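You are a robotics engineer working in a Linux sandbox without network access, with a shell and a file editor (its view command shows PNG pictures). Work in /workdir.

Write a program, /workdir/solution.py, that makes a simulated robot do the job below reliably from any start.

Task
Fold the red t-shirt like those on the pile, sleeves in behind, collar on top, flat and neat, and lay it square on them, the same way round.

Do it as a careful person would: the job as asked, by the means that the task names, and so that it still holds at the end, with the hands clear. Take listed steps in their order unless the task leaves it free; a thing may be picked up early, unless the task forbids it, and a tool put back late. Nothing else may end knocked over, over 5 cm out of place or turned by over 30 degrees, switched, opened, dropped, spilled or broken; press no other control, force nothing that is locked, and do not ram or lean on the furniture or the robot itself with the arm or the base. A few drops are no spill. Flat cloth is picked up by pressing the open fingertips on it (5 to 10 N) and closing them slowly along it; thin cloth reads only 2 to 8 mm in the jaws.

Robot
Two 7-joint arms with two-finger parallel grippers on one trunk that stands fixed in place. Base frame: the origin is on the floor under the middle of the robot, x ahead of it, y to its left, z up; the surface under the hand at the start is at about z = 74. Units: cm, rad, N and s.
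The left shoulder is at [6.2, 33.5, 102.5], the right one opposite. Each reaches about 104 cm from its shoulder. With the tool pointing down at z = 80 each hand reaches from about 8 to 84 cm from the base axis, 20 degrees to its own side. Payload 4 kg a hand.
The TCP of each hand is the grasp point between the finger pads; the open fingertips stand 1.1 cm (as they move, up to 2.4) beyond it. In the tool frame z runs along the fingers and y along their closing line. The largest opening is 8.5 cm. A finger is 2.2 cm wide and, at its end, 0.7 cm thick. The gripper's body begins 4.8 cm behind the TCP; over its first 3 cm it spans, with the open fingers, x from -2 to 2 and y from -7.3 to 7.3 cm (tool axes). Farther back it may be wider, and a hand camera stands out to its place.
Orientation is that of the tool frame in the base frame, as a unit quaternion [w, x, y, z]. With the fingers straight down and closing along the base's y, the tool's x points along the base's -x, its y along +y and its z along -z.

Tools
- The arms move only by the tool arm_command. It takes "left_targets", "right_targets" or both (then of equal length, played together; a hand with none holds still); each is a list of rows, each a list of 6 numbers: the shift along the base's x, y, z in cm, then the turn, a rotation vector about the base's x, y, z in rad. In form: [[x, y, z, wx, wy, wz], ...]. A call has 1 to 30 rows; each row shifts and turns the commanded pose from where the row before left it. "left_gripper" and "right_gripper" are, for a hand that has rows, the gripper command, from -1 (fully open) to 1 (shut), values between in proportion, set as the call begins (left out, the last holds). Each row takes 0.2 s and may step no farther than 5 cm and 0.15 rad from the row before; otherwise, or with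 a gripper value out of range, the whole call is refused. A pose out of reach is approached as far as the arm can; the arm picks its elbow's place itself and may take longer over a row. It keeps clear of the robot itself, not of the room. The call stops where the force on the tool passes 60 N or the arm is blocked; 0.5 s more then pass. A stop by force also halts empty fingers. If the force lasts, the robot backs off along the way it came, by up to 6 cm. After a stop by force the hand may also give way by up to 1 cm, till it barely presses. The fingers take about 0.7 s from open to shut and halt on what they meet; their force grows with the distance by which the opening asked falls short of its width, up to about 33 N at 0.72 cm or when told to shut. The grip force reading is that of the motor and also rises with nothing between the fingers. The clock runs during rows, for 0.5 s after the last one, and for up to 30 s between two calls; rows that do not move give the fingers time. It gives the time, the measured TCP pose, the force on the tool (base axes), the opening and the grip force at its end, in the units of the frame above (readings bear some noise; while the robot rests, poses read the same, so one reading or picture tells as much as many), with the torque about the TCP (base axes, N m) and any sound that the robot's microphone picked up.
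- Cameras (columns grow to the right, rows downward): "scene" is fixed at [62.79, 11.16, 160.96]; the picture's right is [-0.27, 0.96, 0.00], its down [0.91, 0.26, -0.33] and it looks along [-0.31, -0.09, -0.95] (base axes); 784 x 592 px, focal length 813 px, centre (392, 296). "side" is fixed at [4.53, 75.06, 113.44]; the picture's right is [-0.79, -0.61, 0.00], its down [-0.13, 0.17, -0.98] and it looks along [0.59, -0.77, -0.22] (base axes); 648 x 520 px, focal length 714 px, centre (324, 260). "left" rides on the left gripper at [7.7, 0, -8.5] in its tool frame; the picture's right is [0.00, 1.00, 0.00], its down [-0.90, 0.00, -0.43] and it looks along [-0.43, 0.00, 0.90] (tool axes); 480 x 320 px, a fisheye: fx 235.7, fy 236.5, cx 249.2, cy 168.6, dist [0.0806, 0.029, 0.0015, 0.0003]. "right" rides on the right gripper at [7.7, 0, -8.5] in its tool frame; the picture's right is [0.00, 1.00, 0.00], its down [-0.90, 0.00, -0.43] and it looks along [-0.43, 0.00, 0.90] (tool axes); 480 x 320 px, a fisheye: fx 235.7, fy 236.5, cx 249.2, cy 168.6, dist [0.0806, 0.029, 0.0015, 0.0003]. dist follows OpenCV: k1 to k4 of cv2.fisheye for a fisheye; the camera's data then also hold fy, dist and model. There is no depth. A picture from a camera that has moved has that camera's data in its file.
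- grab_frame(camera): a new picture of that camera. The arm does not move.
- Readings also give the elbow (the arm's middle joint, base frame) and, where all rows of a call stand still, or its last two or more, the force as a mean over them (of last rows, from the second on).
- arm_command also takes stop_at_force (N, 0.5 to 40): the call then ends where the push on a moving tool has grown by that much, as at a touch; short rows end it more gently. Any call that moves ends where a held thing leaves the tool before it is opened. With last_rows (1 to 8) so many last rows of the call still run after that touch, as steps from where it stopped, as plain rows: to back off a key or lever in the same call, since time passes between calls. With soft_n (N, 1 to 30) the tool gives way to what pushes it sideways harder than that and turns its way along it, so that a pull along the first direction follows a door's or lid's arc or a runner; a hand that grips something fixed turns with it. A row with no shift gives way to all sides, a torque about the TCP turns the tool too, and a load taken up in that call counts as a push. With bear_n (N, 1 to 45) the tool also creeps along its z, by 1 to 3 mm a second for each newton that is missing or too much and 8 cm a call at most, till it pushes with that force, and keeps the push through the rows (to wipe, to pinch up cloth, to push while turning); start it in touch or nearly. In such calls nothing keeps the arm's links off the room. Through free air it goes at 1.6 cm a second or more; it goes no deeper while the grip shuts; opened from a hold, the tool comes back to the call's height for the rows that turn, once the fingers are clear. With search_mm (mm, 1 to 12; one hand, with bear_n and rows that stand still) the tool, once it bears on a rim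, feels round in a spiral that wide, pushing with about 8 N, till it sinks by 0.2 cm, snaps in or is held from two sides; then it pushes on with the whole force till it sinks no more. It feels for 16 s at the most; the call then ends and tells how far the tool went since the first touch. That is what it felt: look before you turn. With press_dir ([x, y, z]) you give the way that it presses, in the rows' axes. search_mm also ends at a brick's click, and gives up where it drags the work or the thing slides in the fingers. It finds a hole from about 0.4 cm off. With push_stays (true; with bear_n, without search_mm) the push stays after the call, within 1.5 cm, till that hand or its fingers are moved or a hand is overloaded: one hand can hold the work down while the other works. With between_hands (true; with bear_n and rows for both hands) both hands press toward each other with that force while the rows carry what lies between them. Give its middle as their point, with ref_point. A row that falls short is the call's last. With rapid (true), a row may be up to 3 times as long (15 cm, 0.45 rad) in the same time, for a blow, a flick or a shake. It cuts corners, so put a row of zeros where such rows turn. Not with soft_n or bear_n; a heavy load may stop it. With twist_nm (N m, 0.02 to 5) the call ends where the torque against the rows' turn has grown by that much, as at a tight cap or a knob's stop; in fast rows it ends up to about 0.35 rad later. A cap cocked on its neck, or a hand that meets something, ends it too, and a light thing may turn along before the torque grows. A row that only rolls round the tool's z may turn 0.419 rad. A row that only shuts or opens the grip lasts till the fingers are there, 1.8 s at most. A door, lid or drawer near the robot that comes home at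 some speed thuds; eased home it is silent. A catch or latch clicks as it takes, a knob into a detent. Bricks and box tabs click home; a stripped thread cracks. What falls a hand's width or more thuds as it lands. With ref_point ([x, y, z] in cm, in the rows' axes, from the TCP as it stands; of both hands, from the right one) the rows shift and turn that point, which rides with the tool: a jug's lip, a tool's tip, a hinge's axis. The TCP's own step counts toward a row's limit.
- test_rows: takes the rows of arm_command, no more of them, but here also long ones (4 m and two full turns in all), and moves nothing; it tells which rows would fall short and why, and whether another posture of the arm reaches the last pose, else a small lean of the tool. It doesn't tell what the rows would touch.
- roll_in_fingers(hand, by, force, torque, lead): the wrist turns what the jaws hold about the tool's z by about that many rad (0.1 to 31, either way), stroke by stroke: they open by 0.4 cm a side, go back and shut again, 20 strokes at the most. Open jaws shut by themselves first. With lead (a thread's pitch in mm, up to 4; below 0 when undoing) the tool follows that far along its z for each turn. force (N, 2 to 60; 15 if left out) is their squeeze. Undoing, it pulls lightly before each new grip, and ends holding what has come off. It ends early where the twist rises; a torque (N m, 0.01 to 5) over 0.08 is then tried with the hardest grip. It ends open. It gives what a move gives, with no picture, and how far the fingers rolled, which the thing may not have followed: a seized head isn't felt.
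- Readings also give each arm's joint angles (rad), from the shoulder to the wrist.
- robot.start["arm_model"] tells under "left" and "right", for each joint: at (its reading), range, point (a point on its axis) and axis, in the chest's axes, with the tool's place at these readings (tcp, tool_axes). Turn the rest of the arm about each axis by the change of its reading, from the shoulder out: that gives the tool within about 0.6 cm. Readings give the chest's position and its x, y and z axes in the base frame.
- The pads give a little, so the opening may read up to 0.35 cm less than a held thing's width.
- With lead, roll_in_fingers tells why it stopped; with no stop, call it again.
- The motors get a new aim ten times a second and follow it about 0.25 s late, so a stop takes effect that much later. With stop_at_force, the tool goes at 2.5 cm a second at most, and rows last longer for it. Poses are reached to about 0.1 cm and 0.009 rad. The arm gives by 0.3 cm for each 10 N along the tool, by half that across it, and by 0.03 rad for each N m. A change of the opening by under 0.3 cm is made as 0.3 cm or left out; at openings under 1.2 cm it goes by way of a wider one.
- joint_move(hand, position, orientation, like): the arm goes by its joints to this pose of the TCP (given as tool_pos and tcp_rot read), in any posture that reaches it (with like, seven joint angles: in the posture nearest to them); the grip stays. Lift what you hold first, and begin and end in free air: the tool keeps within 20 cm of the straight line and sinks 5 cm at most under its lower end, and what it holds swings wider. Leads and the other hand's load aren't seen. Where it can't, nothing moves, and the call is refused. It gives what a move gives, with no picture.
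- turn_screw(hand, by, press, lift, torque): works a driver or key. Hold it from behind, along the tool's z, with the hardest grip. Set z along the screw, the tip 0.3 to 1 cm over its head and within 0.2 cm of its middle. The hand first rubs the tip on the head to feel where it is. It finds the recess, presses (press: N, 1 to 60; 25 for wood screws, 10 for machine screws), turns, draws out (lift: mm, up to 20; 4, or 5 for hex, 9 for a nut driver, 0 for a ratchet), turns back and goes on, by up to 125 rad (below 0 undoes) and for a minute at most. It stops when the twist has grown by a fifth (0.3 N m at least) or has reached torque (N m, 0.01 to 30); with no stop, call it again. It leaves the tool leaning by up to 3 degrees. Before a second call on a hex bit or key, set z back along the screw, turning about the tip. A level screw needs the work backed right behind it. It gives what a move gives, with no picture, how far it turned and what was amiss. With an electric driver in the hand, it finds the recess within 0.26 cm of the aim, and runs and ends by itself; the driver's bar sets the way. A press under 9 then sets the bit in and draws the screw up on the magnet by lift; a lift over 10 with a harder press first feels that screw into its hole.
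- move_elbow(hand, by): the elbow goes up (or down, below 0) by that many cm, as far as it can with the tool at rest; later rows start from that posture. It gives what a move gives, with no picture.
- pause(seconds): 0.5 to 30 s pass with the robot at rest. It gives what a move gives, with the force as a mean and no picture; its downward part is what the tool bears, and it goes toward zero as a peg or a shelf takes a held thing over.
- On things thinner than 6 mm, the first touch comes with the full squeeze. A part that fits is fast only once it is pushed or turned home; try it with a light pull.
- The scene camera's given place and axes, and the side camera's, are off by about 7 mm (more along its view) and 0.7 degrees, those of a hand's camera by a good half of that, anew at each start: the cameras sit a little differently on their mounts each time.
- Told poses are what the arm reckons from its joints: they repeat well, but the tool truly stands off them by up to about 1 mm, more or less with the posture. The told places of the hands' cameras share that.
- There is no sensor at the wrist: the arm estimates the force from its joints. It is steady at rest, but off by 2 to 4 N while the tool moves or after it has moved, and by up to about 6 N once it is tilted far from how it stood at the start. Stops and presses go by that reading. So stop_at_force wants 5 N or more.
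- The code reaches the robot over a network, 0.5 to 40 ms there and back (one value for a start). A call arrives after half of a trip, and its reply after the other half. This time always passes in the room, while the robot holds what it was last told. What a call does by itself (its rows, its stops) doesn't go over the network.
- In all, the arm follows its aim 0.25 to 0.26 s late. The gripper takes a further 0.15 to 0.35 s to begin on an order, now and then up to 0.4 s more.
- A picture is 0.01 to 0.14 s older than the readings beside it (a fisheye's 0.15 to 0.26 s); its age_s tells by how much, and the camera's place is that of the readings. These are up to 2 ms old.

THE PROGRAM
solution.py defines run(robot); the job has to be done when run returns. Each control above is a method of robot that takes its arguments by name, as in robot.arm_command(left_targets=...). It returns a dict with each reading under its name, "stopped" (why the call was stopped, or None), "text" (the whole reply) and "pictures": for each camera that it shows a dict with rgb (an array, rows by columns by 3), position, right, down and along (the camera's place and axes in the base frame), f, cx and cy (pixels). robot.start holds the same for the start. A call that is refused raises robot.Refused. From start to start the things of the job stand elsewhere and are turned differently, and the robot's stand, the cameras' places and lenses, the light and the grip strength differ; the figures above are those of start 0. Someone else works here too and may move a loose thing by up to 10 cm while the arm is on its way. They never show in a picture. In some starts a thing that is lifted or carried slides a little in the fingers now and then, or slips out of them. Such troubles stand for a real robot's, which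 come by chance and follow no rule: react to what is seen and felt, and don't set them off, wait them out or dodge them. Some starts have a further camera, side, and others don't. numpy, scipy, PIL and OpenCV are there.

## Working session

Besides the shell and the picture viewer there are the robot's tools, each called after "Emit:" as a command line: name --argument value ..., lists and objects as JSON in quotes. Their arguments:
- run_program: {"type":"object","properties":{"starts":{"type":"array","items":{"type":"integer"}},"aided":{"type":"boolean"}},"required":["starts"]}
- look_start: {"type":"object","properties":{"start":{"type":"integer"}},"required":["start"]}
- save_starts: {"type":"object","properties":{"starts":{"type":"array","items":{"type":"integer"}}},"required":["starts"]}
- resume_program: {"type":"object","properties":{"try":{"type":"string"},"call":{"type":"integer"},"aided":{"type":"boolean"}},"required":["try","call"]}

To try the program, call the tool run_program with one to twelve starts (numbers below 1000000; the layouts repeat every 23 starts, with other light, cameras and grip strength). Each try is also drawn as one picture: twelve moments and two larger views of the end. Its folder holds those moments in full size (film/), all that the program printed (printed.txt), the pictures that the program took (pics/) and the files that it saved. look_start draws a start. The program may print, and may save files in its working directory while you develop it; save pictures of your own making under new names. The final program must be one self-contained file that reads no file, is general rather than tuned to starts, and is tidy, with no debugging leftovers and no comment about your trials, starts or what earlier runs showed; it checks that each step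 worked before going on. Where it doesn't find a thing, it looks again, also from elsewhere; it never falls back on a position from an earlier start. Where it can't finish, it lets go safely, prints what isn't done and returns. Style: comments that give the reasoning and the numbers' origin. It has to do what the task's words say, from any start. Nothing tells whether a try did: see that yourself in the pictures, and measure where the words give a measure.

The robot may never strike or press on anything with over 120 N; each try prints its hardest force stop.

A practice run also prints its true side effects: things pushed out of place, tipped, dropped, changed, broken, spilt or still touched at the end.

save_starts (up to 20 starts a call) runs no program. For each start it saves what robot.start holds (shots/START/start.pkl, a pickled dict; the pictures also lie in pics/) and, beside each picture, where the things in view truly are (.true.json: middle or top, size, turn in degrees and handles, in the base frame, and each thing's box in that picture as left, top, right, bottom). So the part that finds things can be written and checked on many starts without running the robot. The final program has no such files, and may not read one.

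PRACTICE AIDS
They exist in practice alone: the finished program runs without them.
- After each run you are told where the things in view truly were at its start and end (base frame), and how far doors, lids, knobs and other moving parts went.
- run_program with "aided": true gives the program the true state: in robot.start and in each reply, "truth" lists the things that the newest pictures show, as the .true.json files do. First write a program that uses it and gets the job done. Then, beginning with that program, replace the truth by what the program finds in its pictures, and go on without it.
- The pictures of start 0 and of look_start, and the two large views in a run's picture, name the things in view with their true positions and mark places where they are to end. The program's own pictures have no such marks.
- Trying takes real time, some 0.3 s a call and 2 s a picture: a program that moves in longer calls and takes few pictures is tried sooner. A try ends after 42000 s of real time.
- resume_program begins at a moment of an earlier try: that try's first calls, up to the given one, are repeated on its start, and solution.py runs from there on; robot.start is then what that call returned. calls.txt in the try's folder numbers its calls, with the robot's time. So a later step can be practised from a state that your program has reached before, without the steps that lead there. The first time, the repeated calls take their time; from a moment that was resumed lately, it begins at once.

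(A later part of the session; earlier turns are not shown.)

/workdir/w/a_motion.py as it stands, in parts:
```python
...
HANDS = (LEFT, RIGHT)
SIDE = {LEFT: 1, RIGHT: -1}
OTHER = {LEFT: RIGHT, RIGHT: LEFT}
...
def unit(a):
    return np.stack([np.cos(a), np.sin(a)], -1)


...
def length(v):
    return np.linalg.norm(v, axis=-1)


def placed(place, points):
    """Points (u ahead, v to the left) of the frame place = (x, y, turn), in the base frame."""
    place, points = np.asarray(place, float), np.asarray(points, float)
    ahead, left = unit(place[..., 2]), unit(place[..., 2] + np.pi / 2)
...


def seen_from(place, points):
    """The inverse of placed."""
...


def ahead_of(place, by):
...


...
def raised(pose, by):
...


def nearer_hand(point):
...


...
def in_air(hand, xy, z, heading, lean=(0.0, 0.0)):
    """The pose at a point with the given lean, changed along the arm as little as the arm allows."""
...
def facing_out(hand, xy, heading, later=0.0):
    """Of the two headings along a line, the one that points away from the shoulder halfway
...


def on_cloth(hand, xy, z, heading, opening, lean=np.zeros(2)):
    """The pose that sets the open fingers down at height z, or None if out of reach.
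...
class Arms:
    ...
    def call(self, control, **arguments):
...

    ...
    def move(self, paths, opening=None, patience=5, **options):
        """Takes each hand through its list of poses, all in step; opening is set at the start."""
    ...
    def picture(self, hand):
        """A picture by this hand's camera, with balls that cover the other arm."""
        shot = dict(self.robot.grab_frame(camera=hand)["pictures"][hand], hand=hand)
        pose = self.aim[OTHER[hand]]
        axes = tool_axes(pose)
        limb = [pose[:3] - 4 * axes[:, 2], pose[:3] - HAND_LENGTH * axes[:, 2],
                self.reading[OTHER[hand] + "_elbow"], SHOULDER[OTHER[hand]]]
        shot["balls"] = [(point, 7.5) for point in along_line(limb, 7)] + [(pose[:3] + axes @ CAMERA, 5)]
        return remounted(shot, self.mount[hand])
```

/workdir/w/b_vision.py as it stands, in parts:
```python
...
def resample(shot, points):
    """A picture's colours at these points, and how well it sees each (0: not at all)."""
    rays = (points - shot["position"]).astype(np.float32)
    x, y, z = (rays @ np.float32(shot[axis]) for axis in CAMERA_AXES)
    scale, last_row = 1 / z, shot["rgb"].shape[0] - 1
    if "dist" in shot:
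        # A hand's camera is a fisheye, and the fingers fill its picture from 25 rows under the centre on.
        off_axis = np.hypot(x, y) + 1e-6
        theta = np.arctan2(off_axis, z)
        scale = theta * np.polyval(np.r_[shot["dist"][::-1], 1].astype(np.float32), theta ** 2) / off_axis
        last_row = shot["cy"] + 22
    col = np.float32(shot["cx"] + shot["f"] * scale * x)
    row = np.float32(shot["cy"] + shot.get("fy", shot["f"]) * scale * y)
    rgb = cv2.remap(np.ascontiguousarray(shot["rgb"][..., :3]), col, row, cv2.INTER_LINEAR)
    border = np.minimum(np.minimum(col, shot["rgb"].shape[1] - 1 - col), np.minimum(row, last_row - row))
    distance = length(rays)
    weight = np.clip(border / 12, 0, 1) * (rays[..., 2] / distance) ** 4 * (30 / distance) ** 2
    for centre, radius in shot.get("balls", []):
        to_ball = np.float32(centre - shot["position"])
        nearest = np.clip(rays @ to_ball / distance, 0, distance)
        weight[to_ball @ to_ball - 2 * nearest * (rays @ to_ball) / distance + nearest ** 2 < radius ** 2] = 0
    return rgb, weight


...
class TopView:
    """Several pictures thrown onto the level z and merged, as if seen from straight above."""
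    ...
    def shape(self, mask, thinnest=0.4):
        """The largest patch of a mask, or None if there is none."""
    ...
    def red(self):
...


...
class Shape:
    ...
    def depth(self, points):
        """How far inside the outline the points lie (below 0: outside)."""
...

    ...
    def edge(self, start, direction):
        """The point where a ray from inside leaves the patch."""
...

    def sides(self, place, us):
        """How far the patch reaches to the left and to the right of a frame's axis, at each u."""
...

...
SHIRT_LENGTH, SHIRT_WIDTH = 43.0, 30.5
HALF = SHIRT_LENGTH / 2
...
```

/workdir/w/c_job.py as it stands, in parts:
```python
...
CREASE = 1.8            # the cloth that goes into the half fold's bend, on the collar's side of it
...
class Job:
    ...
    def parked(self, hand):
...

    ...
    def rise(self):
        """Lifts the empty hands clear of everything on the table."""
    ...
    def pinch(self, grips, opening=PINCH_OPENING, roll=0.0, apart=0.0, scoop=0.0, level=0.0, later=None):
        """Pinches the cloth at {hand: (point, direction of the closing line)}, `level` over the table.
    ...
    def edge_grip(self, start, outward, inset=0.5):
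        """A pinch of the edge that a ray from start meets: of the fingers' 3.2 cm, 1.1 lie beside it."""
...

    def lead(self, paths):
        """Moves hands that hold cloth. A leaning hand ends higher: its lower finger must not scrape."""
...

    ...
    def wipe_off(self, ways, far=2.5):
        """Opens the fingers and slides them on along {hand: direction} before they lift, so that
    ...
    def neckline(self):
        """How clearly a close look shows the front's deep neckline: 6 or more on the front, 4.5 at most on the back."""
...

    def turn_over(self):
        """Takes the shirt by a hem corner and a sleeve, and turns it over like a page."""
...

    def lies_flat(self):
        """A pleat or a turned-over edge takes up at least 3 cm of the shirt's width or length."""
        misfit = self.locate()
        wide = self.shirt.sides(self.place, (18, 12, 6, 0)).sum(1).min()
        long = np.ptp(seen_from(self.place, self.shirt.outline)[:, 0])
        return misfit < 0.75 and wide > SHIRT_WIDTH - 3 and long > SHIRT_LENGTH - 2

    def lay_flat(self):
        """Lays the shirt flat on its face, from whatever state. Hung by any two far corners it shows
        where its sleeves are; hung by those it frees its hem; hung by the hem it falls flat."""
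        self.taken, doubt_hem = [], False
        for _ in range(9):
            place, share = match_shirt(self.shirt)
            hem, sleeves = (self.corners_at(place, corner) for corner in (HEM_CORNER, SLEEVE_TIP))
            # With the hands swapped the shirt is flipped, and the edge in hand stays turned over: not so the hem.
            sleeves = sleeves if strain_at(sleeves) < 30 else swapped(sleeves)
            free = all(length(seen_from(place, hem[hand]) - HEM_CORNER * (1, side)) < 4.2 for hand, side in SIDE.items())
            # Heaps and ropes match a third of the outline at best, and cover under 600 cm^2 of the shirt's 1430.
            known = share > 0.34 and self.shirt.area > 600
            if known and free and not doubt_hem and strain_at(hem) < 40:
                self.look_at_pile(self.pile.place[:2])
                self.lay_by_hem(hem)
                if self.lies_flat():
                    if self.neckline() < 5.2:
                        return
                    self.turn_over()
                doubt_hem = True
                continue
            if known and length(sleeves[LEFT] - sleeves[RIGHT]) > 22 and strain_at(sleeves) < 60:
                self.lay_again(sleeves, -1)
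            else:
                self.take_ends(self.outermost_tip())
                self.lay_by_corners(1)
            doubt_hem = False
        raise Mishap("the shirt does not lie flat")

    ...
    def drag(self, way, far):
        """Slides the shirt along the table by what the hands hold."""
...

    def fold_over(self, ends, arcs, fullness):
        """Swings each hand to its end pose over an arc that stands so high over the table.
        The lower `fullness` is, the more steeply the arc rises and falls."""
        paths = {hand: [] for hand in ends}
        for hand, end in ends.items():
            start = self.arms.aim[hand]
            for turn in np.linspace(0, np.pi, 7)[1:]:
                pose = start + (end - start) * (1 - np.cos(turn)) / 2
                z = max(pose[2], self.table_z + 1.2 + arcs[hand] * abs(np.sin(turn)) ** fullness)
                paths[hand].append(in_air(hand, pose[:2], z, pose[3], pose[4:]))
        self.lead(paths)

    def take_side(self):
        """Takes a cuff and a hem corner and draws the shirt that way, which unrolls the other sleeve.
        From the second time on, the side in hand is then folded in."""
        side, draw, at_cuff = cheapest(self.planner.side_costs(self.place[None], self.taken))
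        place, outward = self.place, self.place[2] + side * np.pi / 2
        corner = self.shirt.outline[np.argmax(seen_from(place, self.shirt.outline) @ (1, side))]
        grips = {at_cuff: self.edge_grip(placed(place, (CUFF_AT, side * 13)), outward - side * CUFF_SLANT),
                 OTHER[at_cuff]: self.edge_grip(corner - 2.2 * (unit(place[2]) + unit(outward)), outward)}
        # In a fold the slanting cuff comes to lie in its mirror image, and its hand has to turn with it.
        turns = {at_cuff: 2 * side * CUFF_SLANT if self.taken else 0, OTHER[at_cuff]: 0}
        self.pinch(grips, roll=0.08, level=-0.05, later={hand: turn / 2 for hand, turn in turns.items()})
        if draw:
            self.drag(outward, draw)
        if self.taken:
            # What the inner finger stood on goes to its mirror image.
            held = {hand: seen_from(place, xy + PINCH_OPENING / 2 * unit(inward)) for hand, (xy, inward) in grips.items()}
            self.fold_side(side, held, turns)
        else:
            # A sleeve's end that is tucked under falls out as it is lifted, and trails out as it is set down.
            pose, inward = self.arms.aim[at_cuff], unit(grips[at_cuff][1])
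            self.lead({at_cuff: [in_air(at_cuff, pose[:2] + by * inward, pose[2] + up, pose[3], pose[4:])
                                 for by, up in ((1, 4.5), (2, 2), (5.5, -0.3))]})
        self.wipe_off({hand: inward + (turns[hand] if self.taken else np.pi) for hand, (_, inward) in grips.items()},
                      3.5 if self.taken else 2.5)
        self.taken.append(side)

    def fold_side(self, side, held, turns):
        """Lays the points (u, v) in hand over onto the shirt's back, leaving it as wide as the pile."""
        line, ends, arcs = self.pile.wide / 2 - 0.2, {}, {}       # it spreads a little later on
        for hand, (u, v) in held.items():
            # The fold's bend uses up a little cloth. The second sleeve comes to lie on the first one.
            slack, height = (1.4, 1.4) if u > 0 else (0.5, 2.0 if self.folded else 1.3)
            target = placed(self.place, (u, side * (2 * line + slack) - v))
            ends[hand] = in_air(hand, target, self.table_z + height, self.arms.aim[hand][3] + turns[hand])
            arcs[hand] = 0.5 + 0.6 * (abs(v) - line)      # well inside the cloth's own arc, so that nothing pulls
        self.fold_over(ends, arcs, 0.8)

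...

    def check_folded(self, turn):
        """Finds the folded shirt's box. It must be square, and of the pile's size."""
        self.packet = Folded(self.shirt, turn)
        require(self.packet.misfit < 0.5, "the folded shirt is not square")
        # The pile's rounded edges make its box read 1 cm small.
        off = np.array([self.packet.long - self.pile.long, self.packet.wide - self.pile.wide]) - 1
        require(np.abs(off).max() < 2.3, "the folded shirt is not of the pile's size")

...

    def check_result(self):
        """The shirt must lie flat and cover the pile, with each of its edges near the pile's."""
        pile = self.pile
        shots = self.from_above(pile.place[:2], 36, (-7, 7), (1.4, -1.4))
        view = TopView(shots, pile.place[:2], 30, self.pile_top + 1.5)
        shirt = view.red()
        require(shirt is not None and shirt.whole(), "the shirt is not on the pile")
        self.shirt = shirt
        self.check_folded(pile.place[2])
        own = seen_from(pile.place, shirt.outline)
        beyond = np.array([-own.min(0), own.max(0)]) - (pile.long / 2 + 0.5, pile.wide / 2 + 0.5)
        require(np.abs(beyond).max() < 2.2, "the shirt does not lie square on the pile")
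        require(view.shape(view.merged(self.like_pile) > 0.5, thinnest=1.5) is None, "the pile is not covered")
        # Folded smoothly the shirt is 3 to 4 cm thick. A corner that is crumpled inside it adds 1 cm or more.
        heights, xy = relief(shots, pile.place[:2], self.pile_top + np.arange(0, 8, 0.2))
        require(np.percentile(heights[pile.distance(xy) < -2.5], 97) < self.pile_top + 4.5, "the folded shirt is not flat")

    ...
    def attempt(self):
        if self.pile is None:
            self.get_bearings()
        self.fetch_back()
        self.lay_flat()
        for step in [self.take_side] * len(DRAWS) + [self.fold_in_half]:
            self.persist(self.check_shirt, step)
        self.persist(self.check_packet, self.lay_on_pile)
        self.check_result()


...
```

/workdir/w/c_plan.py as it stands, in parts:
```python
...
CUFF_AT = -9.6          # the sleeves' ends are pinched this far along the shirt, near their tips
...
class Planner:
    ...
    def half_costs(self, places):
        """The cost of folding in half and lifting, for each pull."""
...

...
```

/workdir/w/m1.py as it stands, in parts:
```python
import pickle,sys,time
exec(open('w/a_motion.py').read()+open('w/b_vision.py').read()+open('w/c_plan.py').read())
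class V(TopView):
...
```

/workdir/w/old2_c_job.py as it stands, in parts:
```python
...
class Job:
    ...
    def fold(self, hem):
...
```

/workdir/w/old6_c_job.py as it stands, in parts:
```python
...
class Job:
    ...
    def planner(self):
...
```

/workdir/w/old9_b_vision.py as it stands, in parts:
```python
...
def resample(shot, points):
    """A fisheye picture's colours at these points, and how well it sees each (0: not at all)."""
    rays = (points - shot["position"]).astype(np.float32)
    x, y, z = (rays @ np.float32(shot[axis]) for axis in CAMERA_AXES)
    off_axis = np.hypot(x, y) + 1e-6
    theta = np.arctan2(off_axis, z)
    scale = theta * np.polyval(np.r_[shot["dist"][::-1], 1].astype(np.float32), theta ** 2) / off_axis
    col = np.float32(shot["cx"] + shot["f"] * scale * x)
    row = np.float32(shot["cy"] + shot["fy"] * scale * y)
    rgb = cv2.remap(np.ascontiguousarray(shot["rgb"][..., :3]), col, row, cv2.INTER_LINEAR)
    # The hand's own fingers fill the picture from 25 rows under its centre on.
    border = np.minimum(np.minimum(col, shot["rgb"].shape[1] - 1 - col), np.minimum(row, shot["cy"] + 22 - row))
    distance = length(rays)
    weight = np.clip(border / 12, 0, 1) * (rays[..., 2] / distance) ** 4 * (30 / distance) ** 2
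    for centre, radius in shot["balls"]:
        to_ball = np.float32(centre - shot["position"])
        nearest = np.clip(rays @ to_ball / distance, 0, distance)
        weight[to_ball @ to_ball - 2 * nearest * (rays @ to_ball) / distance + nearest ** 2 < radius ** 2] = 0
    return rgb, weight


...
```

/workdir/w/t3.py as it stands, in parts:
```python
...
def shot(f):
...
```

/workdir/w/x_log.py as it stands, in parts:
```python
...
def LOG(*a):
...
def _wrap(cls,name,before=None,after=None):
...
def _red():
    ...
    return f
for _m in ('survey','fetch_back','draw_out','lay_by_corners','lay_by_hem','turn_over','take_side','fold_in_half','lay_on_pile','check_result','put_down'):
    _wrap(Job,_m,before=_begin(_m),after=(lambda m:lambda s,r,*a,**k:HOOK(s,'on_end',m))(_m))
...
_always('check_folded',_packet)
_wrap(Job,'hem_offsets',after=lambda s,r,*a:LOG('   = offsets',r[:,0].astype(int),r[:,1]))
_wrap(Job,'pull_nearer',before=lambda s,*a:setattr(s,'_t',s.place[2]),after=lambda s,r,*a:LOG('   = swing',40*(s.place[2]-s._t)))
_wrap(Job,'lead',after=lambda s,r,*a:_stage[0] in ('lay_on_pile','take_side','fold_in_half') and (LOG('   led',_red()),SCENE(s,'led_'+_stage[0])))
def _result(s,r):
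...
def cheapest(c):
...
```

```bash
cd /workdir; for s in 267 269 274; do echo == $s; sed -n '/#### attempt 2/,$p' runs/023_start$s/log.txt | grep -E "^##|   = |got|MISHAP|^place|!" | sed -E 's/TRUTH.* open/open/' | cut -c1-210; done; sed -n '/#### attempt 2/,$p' runs/023_start269/log.txt | tail -14 | cut -c1-330; sed -n '/### pat fold/,$p' runs/023_start264/log.txt | cut -c1-250 | head -12
```

```text
== 267
#### attempt 2
## fetch_back t 264.8 real 5460
   = match [64.56, 6.07, 2.65] 0.24 area 354.68 hem [12.31, 3.5] strain 63.98 149.9 0.0 span 18.82
## draw_out t 270.3 real 5486
place [60.0, 30.0, -0.1] cost 0.0 0.0
   got (0.73, 6.8, 0.0)
MISHAP the shirt has been moved
## put_down t 292.0 real 6385
== 269
#### attempt 2
## fetch_back t 293.9 real 6026
## draw_out t 297.0 real 6038
place [60.0, -15.0, 0.2] cost 0.0 0.0
   got (0.35, 31.8, 0.0)
   = match [41.79, -4.29, -0.56] 0.29 area 555.72 hem [5.75, 0.53] strain 0.0 0.77 145.85 span 13.68
## draw_out t 327.7 real 6615
place [60.0, -15.0, 0.2] cost 0.0 0.0
   got (0.48, 3.3, 0.0)
   got (0.44, 4.2, 0.0) (0.53, 7.1, 0.0)
## lay_by_corners t 366.1 real 7304
   = match [71.48, -12.43, 2.23] 0.46 area 983.16 hem [2.12, 4.42] strain 153.18 15.25 4.24 span 27.78
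place [57.0, 0.0, 0.0] cost 0.0 0.0
   got (0.33, 6.3, 0.5) (0.53, 4.8, 0.18)
## lay_by_corners t 392.1 real 7695
      ! left hand out of reach, approached as far as the arm can: row 3 (row 3: the arm would meet the other arm; short by 1.7 cm and 0.052 rad)
      ! left hand out of reach, approached as far as the arm can: row 1 (row 1: the arm would meet the other arm; short by 1.6 cm and 0.052 rad)
      ! left hand out of reach, approached as far as the arm can: row 1 (row 1: the arm would meet the other arm; short by 3.9 cm and 0.122 rad)
MISHAP the left hand fell short
## put_down t 396.1 real 7806
      ! left hand out of reach, approached as far as the arm can: row 2 (row 2: the arm would meet the other arm; short by 2.0 cm and 0.0 rad)
      ! left hand out of reach, approached as far as the arm can: row 1 (row 1: the arm would meet the other arm; short by 3.3 cm and 0.017 rad)
MISHAP the left hand fell short
== 274
#### attempt 2
## fetch_back t 308.3 real 6600
## draw_out t 311.4 real 6614
place [57.0, 18.0, -0.3] cost 0.0 0.0
   got (0.4, 40.9, 0.0)
   = match [63.26, 19.59, 2.58] 0.23 area 346.12 hem [3.6, 2.19] strain 165.07 49.3 0.0 span 24.1
## draw_out t 346.1 real 7297
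place [60.0, 21.0, -0.1] cost 0.0 0.03
   got (0.36, 40.3, 0.0)
   got (0.4, 40.9, 0.0)
## lay_by_corners t 372.1 real 7746
   = match [72.32, 22.97, 0.42] 0.37 area 801.88 hem [7.64, 28.07] strain 208.26 0.0 131.92 span 38.36
place [60.0, 6.0, 0.0] cost 0.0 0.0
   got (0.26, 40.8, 0.0) (0.43, 40.8, 0.5)
## lay_by_corners t 393.1 real 8058
   = match [60.49, 5.03, 1.68] 0.3 area 502.12 hem [1.79, 7.41] strain 0.42 129.7 12.76 span 9.64
## draw_out t 405.6 real 8277
place [60.0, 21.0, -0.1] cost 0.0 0.03
   got (0.53, 8.4, 0.0)
   got (0.4, 40.9, 0.0)
## lay_by_corners t 432.3 real 8845
   = match [64.75, 24.73, -1.75] 0.32 area 623.6 hem [0.99, 4.1] strain 20.18 2.92 3.08 span 14.8
## draw_out t 445.9 real 9063
place [60.0, 21.0, -0.1] cost 0.0 0.03
   got (0.69, 13.3, 0.0)
   got (0.23, 18.7, 0.0)
## lay_by_corners t 476.7 real 9638
   = match [74.7, 25.02, -2.09] 0.34 area 618.16 hem [1.04, 0.75] strain 146.77 14.78 13.94 span 8.09
## draw_out t 488.9 real 9824
place [60.0, 21.0, -0.1] cost 0.0 0.03
   got (0.49, 5.7, 0.22)
   got (0.33, 40.6, 0.0)
## lay_by_corners t 514.4 real 10220
   = match [71.8, 22.13, 0.7] 0.43 area 894.24 hem [6.67, 24.82] strain 219.69 0.0 127.28 span 45.94
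place [60.0, 6.0, 0.0] cost 0.0 0.0
   got (0.4, 7.5, 0.0) (0.4, 41.2, 0.32)
## lay_by_corners t 540.5 real 10688
   = match [55.28, 4.82, 0.0] 0.61 area 1108.56 hem [1.09, 1.35] strain 0.0 0.0 126.93 span 44.48
## lay_by_hem t 564.2 real 10924
place [54.0, 0.0, 0.7] cost 0.0 0.98
   got (0.33, 41.4, 0.02) (0.49, 7.2, 0.1)
   = place [55.19, -0.14, 0.71] misfit 0.3 ends [-21.59, 21.98] wide [23.29, -19.56] edges [14.9, 15.7, 15.8, 20.0, 23.3, 16.2] [14.6, 15.8, 15.6, 17.0, 18.9, 16.8] open 0.93 top 77.0
   = front 7.55
## turn_over t 600.6 real 11402
place [51.0, 9.0, -1.1] cost 0.0 0.17
   got (0.33, 41.1, 0.0) (0.53, 6.1, 0.0)
## lay_by_corners t 613.2 real 11577
   = match [50.94, 7.61, 0.35] 0.67 area 1254.48 hem [0.92, 1.69] strain 0.0 0.0 117.6 span 27.23
place [60.0, 6.0, 0.0] cost 0.0 0.0
   got (0.49, 4.6, 0.0) (0.4, 40.4, 0.0)
## lay_by_corners t 637.6 real 11928
   = match [60.12, 7.51, -0.35] 0.56 area 1213.28 hem [5.02, 1.07] strain 0.0 0.0 146.0 span 30.3
place [60.0, 6.0, 0.0] cost 0.0 0.0
   got (0.2, 40.5, 0.0) (0.73, 8.2, 0.0)
## lay_by_corners t 663.1 real 12285
MISHAP the shirt does not lie flat
## put_down t 676.5 real 12587
  t=396.1 dt=0.9 rows=30 real=24  L [59.07,-27.22,82.47] F[0.2,0.4,-2.3] w=0.24 g=4.2 J[0.7,1.2,-0.5,0.7,0.6,0.9,0.4] E[36,9,119] R [82.44,-22.05,85.23] F[0.5,0.2,0.4] w=0.33 g=31.8 J[0.2,1.1,0.3,0.7,-0.3,1.1,-0.2] E[43,-25,122]
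      ! left hand out of reach, approached as far as the arm can: row 1 (row 1: the arm would meet the other arm; short by 3.9 cm and 0.122 rad)
MISHAP the left hand fell short
## put_down t 396.1 real 7806
  t=397.7 dt=1.6 rows=4 real=37  L [59.05,-27.23,83.38] F[0.4,1.5,-1.4] w=3.76 g=0.1 J[0.7,1.2,-0.5,0.7,0.6,0.9,0.4] E[36,9,119]
      ! left hand out of reach, approached as far as the arm can: row 2 (row 2: the arm would meet the other arm; short by 2.0 cm and 0.0 rad)
  t=398.4 dt=0.7 rows=3 real=20  L [59.07,-27.27,83.46] F[1.0,-0.1,-1.1] w=3.76 g=0.1 J[0.7,1.2,-0.5,0.7,0.6,0.9,0.4] E[36,9,119]
      ! left hand out of reach, approached as far as the arm can: row 1 (row 1: the arm would meet the other arm; short by 3.3 cm and 0.017 rad)
MISHAP the left hand fell short
  t=402.9 dt=4.5 rows=16 real=114  L [49.21,45.42,98.4] F[-0.3,-0.6,-1.8] w=3.76 g=0.0 J[-0.5,0.4,-0.3,1.6,0.1,1.2,0.2] E[20,42,141]
  t=404.4 dt=1.5 rows=1 real=33  L [49.22,45.41,98.39] F[-0.3,-0.6,-1.8] w=3.76 g=0.1 J[-0.5,0.4,-0.3,1.6,0.1,1.2,0.2] E[20,42,141]
  t=407.2 dt=2.8 rows=8 real=68  R [57.07,-0.02,82.48] F[-1.1,2.0,0.1] w=0.29 g=31.8 J[0.7,0.9,0.4,1.2,-0.3,1.1,-0.6] E[31,-11,128]
  t=409.9 dt=2.7 rows=4 real=31  R [56.96,-0.01,94.32] F[-0.2,0.9,1.1] w=3.67 g=0.0 J[0.7,0.8,0.4,1.0,-0.3,1.4,-0.6] E[29,-13,132]
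END real 8109
### pat fold
  t=311.5 dt=4.1 rows=11 real=63  R [50.53,-33.51,81.16] F[0.3,2.8,13.4] w=5.21 g=3.3 J[-0.3,0.7,-0.4,1.8,0.3,0.7,-0.9] E[31,-41,136]
  t=312.5 dt=1.0 rows=2 real=50 stopped in row 2 (right hand): the held thing left the tool; the commanded pose is now the measured one R [50.39,-33.75,85.68] F[0.9,0.3,0.1] w=5.04 g=0.1 J[-0.3,0.6,-0.4,1.8,0.3,0.8,-0.8] E[28,-41,138]
      ! stopped in row 2 (right hand): the held thing left the tool; the commanded pose is now the measured one
MISHAP stopped in row 2 (right hand): the held thing left the tool; the commanded pose is now the measured one
## put_down t 312.5 real 6577
  t=314.4 dt=1.9 rows=4 real=7  L [48.95,45.47,110.49] F[0.1,-0.7,-1.5] w=3.72 g=0.2 J[-0.6,0.4,-0.4,1.3,0.2,1.6,0.1] E[18,41,142] R [50.38,-33.75,97.72] F[-0.1,0.6,-0.4] w=3.72 g=0.1 J[-0.4,0.4,-0.5,1.6,0.2,1.2,-0.7] E[22,-39,141]
  t=315.5 dt=1.1 rows=3 real=4  L [49.03,45.44,98.45] F[0.0,0.5,0.1] w=3.72 g=0.1 J[-0.6,0.4,-0.5,1.6,0.2,1.2,0.1] E[20,43,141]
  t=316.8 dt=1.3 rows=4 real=6  R [49.13,-45.43,98.35] F[0.0,-0.4,-0.1] w=3.72 g=0.1 J[-0.7,0.5,-0.6,1.6,0.3,1.2,0.0] E[20,-45,140]
  t=317.5 dt=0.7 rows=1 real=3  L [49.02,45.44,98.48] F[-0.2,0.6,-0.8] w=3.72 g=0.0 J[-0.6,0.4,-0.5,1.6,0.2,1.2,0.1] E[20,43,141]
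  t=318.2 dt=0.7 rows=1 real=2  R [49.14,-45.42,98.36] F[-0.4,0.1,-0.3] w=3.72 g=0.0 J[-0.7,0.5,-0.6,1.6,0.3,1.2,0.0] E[20,-45,140]
END real 6599
```

```bash
cd /workdir; python3 w/sheet.py /tmp/r1.png 6 270 270 $(ls runs/023_start267/d*.png | sort -V | grep -v -E "pile.png|survey") $(ls runs/023_start274/d*.png | sort -V | grep -v "pile.png" | sed -n '/result/,$p' | grep -E "pinch|shirt_lay_by_hem")
```

```text
(no output)
```

View /tmp/r1.png

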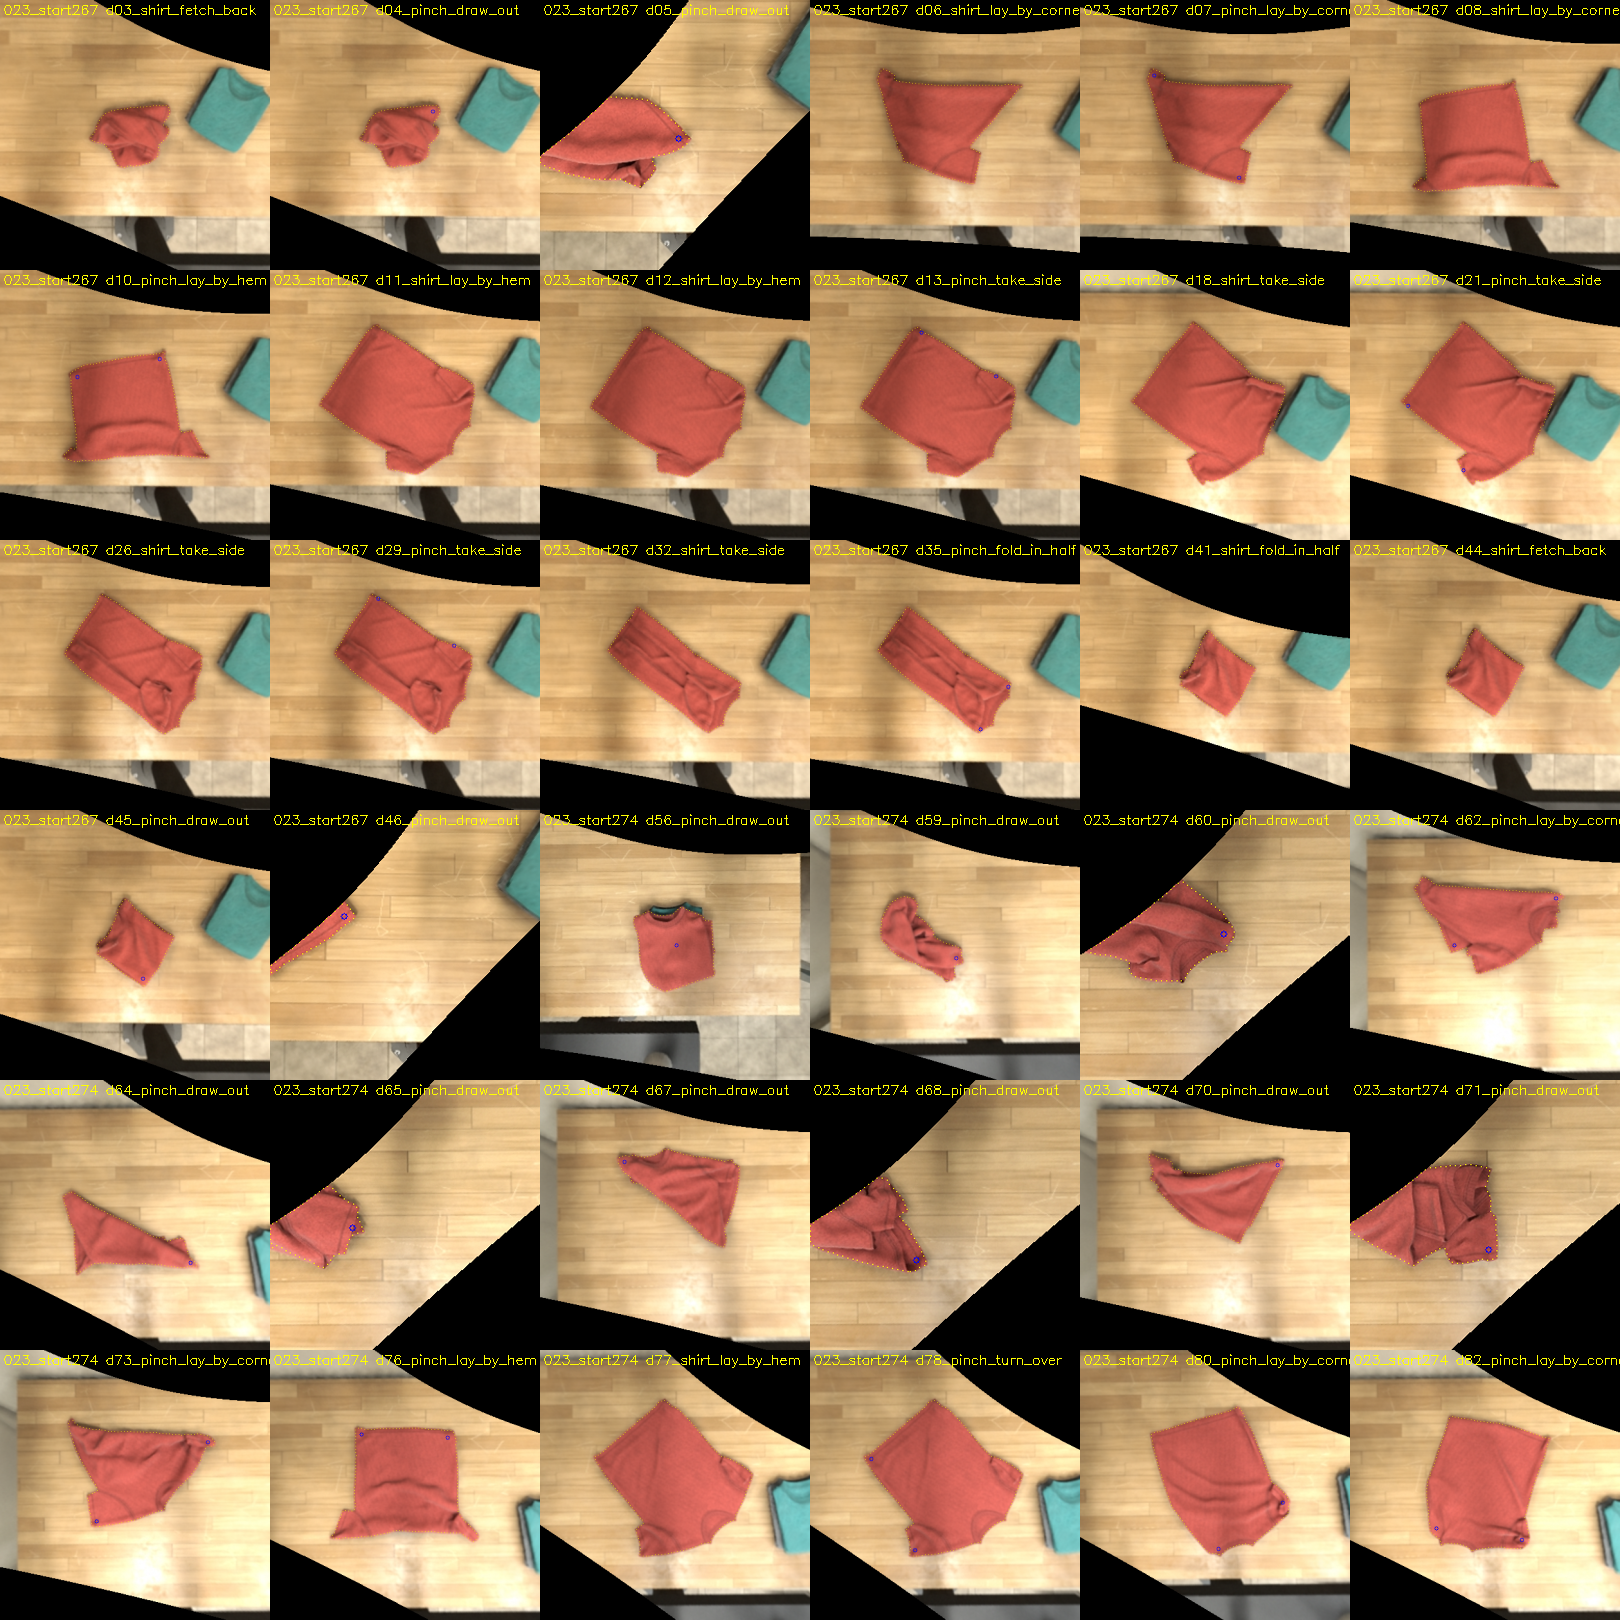

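```bash
cd /workdir; cp w/c_job.py w/old11_c_job.py; cp w/b_vision.py w/old11_b_vision.py; python3 - <<'E'
s=open('w/b_vision.py').read()
a=s.index('    scale, last_row = 1 / z'); b=s.index('    col = np.float32(')
s=s[:a]+'''    off_axis = np.hypot(x, y) + 1e-6
    theta = np.arctan2(off_axis, z)
    scale = theta * np.polyval(np.r_[shot["dist"][::-1], 1].astype(np.float32), theta ** 2) / off_axis
'''+s[b:]
s=s.replace('shot.get("fy", shot["f"])','shot["fy"]').replace('shot.get("balls", [])','shot["balls"]')
s=s.replace('''    border = np.minimum(np.minimum(col, shot["rgb"].shape[1] - 1 - col), np.minimum(row, last_row - row))
''','''    # The fingers fill the picture from 25 rows under its centre on.
    border = np.minimum(np.minimum(col, shot["rgb"].shape[1] - 1 - col), np.minimum(row, shot["cy"] + 22 - row))
''')
s=s.replace('''"""A picture's colours at these points''','''"""A fisheye picture's colours at these points''')
open('w/b_vision.py','w').write(s)

s=open('w/c_job.py').read()
a=s.index('    def fold_over('); b=s.index('    def take_side(')
s=s[:a]+'''    def arc(self, hand, start, end, height, fullness):
        """The path of a fold, over an arc that stands so high over the table.
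        The lower `fullness` is, the more steeply the arc rises and falls."""
        path = []
        for turn in np.linspace(0, np.pi, 7)[1:]:
            pose = start + (end - start) * (1 - np.cos(turn)) / 2
            z = max(pose[2], self.table_z + 1.2 + height * abs(np.sin(turn)) ** fullness)
            path.append(in_air(hand, pose[:2], z, pose[3], pose[4:]))
        return path

'''+s[b:]
a=s.index('        line, ends, arcs = self.pile.wide'); b=s.index('    def check_folded(')
s=s[:a]+'''        line, paths = self.pile.wide / 2 - 0.2, {}       # it spreads a little later on
        for hand, (u, v) in held.items():
            # The fold's bend uses up a little cloth. The second sleeve comes to lie on the first one.
            slack, height = (1.4, 1.4) if u > 0 else (0.5, 2.0 if self.folded else 1.3)
            start, target = self.arms.aim[hand], placed(self.place, (u, side * (2 * line + slack) - v))
            end = in_air(hand, target, self.table_z + height, start[3] + turns[hand])
            # The hand stays well inside the cloth's own arc, so that nothing pulls.
            paths[hand] = self.arc(hand, start, end, 0.5 + 0.6 * (abs(v) - line), 0.8)
        self.lead(paths)

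    def hem_offset(self, sides):
        """How far the shirt has gone to the left at u = 16, where it had these `sides`. A camera
        on the outer side of its hand sees one of them, clear of the cloth in hand."""
        offsets = []
        for (hand, side), before in zip(SIDE.items(), sides):
            start, outward = placed(self.place, (16, 4.5 * side)), unit(self.place[2] + side * np.pi / 2)
            if unit(self.arms.aim[hand][3]) @ outward > 0:
                shirt = TopView([self.arms.picture(hand)], start, 14, self.shirt.view.z).red()
                if shirt is not None and shirt.depth(start) > 0:
                    offsets.append(side * (4.5 + length(shirt.edge(start, outward) - start) - before))
        return np.mean(offsets or 0)

    def fold_in_half(self):
        """Lays the shoulders on the hem, leaving the shirt as long as the pile."""
        crease, turn = self.pile.long + CREASE - HALF, self.place[2]
        opening = 3.8       # wider than for one layer: the shoulders are four
        pull = cheapest(self.planner.half_costs(self.place[None]))
        shoulders, upper, lower = self.shirt.sides(self.place, (-16, -12, 16))
        grips = {hand: self.edge_grip(placed(self.place, (-16, SIDE[hand] * (wide - 1.6))), turn + np.pi, 0.7)
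                 for hand, wide in zip(HANDS, shoulders)}
        # Where the halves will be taken, their side edges have to lie on each other.
        aside = np.clip((lower - upper) @ (0.5, -0.5), -1, 1)+ASIDE
        # The hands are only 15 cm apart: they lean away from each other, and turn their cameras outward if they can.
        self.pinch(grips, opening, roll=0.05, apart=0.2, level=-0.2, later={hand: -1.6 * side for hand, side in SIDE.items()})
        if pull:
            self.drag(turn + np.pi, pull)
        starts = dict(self.arms.aim)

        def path(hand):
            start, now = starts[hand], self.place[2]
            apart = -0.2 * SIDE[hand] * unit(now + np.pi / 2)
            # What the inner finger stood on goes to its mirror image.
            travel = 2 * (crease - seen_from(self.place, grips[hand][0] - pull * unit(turn))[0]) - opening / 2
            end = in_air(hand, placed(np.r_[start[:2], now], (travel, aside)), self.table_z + 2.4, start[3] + 2 * (now - turn), apart)
            # Under a hand that leans forward the cloth has to bend back, which takes up 1.5 cm per rad.
            end = in_air(hand, end[:2] - 1.5 * (end[4:] @ unit(now)) * unit(now), end[2], end[3], apart)
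            # A low, flat arc rolls the upper half over without dragging the lower one along.
            return self.arc(hand, start, end, 6.8, 0.5)

        self.lead({hand: path(hand)[:4] for hand in HANDS})
        # If one hand has gathered more cloth than the other, the shirt has swung about its shoulders (u = -19).
        swing = self.hem_offset(lower) / (16 + 19)
        self.place = ahead_of(ahead_of(self.place, -19) + (0, 0, swing), 19)
        self.lead({hand: path(hand)[4:] for hand in HANDS})
        self.wipe_off(dict.fromkeys(HANDS, self.place[2]))
        self.place = ahead_of(self.place, crease + self.pile.long / 2 + 1)

'''+s[b:]
s=s.replace('''        """A pleat or a turned-over edge takes up at least 3 cm of the shirt's width or length."""
''','''        """A pleat or a turned-over edge takes up at least 3 cm of the shirt's width or length.
        A sleeve may be tucked under, as long as 2 cm of it show."""
''')
s=s.replace('''        return misfit < 0.75 and wide > SHIRT_WIDTH - 3 and long > SHIRT_LENGTH - 2
''','''        sleeve = self.shirt.sides(self.place, (CUFF_AT,)).min() - SHIRT_WIDTH / 2
        return misfit < 0.75 and wide > SHIRT_WIDTH - 3 and long > SHIRT_LENGTH - 2 and sleeve > 2
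''')
s=s.replace('''                if self.lies_flat():
                    if self.neckline() < 5.2:
                        return
                    self.turn_over()
                doubt_hem = True
                continue
''','''                if not self.lies_flat():
                    doubt_hem = True
                elif self.neckline() > 5.2:
                    self.turn_over()
                else:
                    return
                continue
''')
s=s.replace('''    def check_result(self):''','''    def pat(self):
        """Pats the shirt down with two fingertips, in rows from the collar to the fold."""
        place, hand = self.pile.place, nearer_hand(self.pile.place[:2])
        self.rise()
        self.arms.move({OTHER[hand]: [self.parked(OTHER[hand])]})
        for xy in placed(place, [(3, 4), (3, -4), (-2.5, -4), (-2.5, 4), (-8, 4), (-8, -4)]):
            # Pressed together, the shirt's layers are 1.2 cm thick.
            pose = on_cloth(hand, xy, self.pile_top + 1.3, facing_out(hand, xy, place[2]), 5)
            if pose is not None:
                over = in_air(hand, pose[:2], pose[2] + 5, pose[3], pose[4:])
                # Cloth that bulges between the fingers counts as held, and its leaving ends the call.
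                with suppress(Mishap):
                    self.arms.move({hand: [over, raised(pose, 1.5), pose, raised(pose, 1.5), over]}, opening=5)
                self.arms.move({hand: [over]})

    def check_result(self):''')
s=s.replace('''        self.check_result()
''','''        self.pat()
        self.check_result()
''')
open('w/c_job.py','w').write(s)
s=open('w/x_log.py').read()
a=s.index("_wrap(Job,'hem_offsets'"); b=s.index("_wrap(Job,'lead'")
s=s[:a]+"ASIDE=0\n_wrap(Job,'hem_offset',after=lambda s,r,*a:LOG('   = swing',r*40/35,'place',s.place,_red()))\n"+s[b:]
s=s.replace("'lay_on_pile','check_result','put_down')","'lay_on_pile','pat','check_result','put_down')")
open('w/x_log.py','w').write(s)
E
grep -n "for _ in range(9)" w/c_job.py; cat w/h2.py; for b in 022 023; do grep -h "= place" runs/${b}_start*/log.txt | head -0; done; sed -n '/### pat middle/,/## check_result/p' runs/023_start257/log.txt | cut -c1-150
```

```text
443:        for _ in range(9):
exec(open('w/h1.py').read().split('for f in sorted')[0])
for f in sorted(sum([glob.glob('runs/%s_start*/log.txt'%b) for b in sys.argv[1:]],[])):
    L=open(f).read().split('\n')
    for i,l in enumerate(L):
        if l.startswith('## fold_in_half'):
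            pl=[x for x in L[:i] if '= place' in x][-1]; p=np.array(json.loads(re.search(r'place (\[.*?\])',pl)[1])); t0=T(pl)
            rest=L[i+1:]; j=next((k for k,x in enumerate(rest) if x.startswith('## ')),len(rest)); seg=rest[:j]
            pull=[x for x in seg if x.startswith('choice')]; sh=[x for x in seg if x.startswith('shirt area')]
            if not sh or not t0: continue
            t1=T(sh[-1]); led=[T(x) for x in seg if x.startswith('   led')]
            H=lambda t:own(p,t[0][:2]).mean(0); N=lambda t:own(p,t[1])
            got=[x for x in seg if 'got' in x][-1]
            nxt=rest[j:j+40]; g2=[x for x in nxt if 'got' in x and 'lay_on' in nxt[0]]
            res=[x for x in rest[j:j+60] if '= result' in x or ('MISHAP' in x)]
            print(f.split('/')[1][:3],f.split('/')[1][9:].ljust(3),'pull',(pull[0].split()[1] if pull else '-').ljust(2),'hem0',H(t0),'dpull',H(led[-1])-H(t0),'dfold',H(t1)-H(led[-1]),'neck',N(t0)[1].round(1),N(led[-1])[1].round(1),N(t1)[1].round(1),'rel %.1f'%((N(t1)-N(t0))[1]-(H(t1)-H(t0))[1]),re.findall(r'\((.*?), (.*?),',got),re.findall(r'\((.*?),',g2[0]) if g2 else '', ('top %s'%T(res[0])[2] if res and T(res[0]) else 'BAD' if res else ''))
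### pat middle
  t=298.9 dt=5.6 rows=15 real=52  R [58.01,-26.0,81.37] F[0.0,-0.5,1.9] w=4.99 g=0.4 J[0.2,0.8,0.1,1.5,-0.1,0.8,0.2] E[34,-29,133]
  t=299.9 dt=1.0 rows=2 real=50  R [58.01,-26.02,86.27] F[1.0,-0.9,-1.0] w=4.97 g=0.1 J[0.2,0.7,0.1,1.5,-0.1,1.0,0.2] E[32,-29,135]
  t=301.8 dt=1.9 rows=7 real=64  R [56.23,-19.25,81.36] F[0.0,-0.8,4.7] w=4.99 g=0.1 J[0.3,0.7,0.1,1.6,-0.1,0.8,0.0] E[34,-25,133]
  t=302.9 dt=1.1 rows=2 real=49  R [56.25,-19.24,86.37] F[0.1,-1.5,-0.2] w=4.97 g=0.1 J[0.3,0.7,0.1,1.5,-0.0,1.0,0.0] E[31,-26,135]
  t=304.8 dt=1.9 rows=7 real=53  R [52.39,-20.25,81.4] F[0.2,-0.2,3.5] w=4.99 g=0.1 J[0.3,0.7,0.0,1.7,-0.0,0.8,0.0] E[31,-26,135]
  t=305.7 dt=0.9 rows=2 real=50  R [52.37,-20.26,86.32] F[-0.1,-0.1,-0.5] w=4.97 g=0.1 J[0.3,0.6,0.1,1.7,-0.0,0.9,0.0] E[29,-27,137]
  t=307.6 dt=1.9 rows=7 real=39  R [54.12,-27.06,81.32] F[0.1,-1.5,2.0] w=4.99 g=0.3 J[0.2,0.7,0.1,1.7,-0.1,0.8,0.2] E[32,-29,135]
  t=308.7 dt=1.1 rows=2 real=40  R [54.14,-26.99,86.32] F[0.4,-1.0,-1.8] w=4.97 g=0.0 J[0.2,0.6,0.1,1.6,-0.1,0.9,0.2] E[30,-29,137]
## check_result t 308.7 real 6009
```

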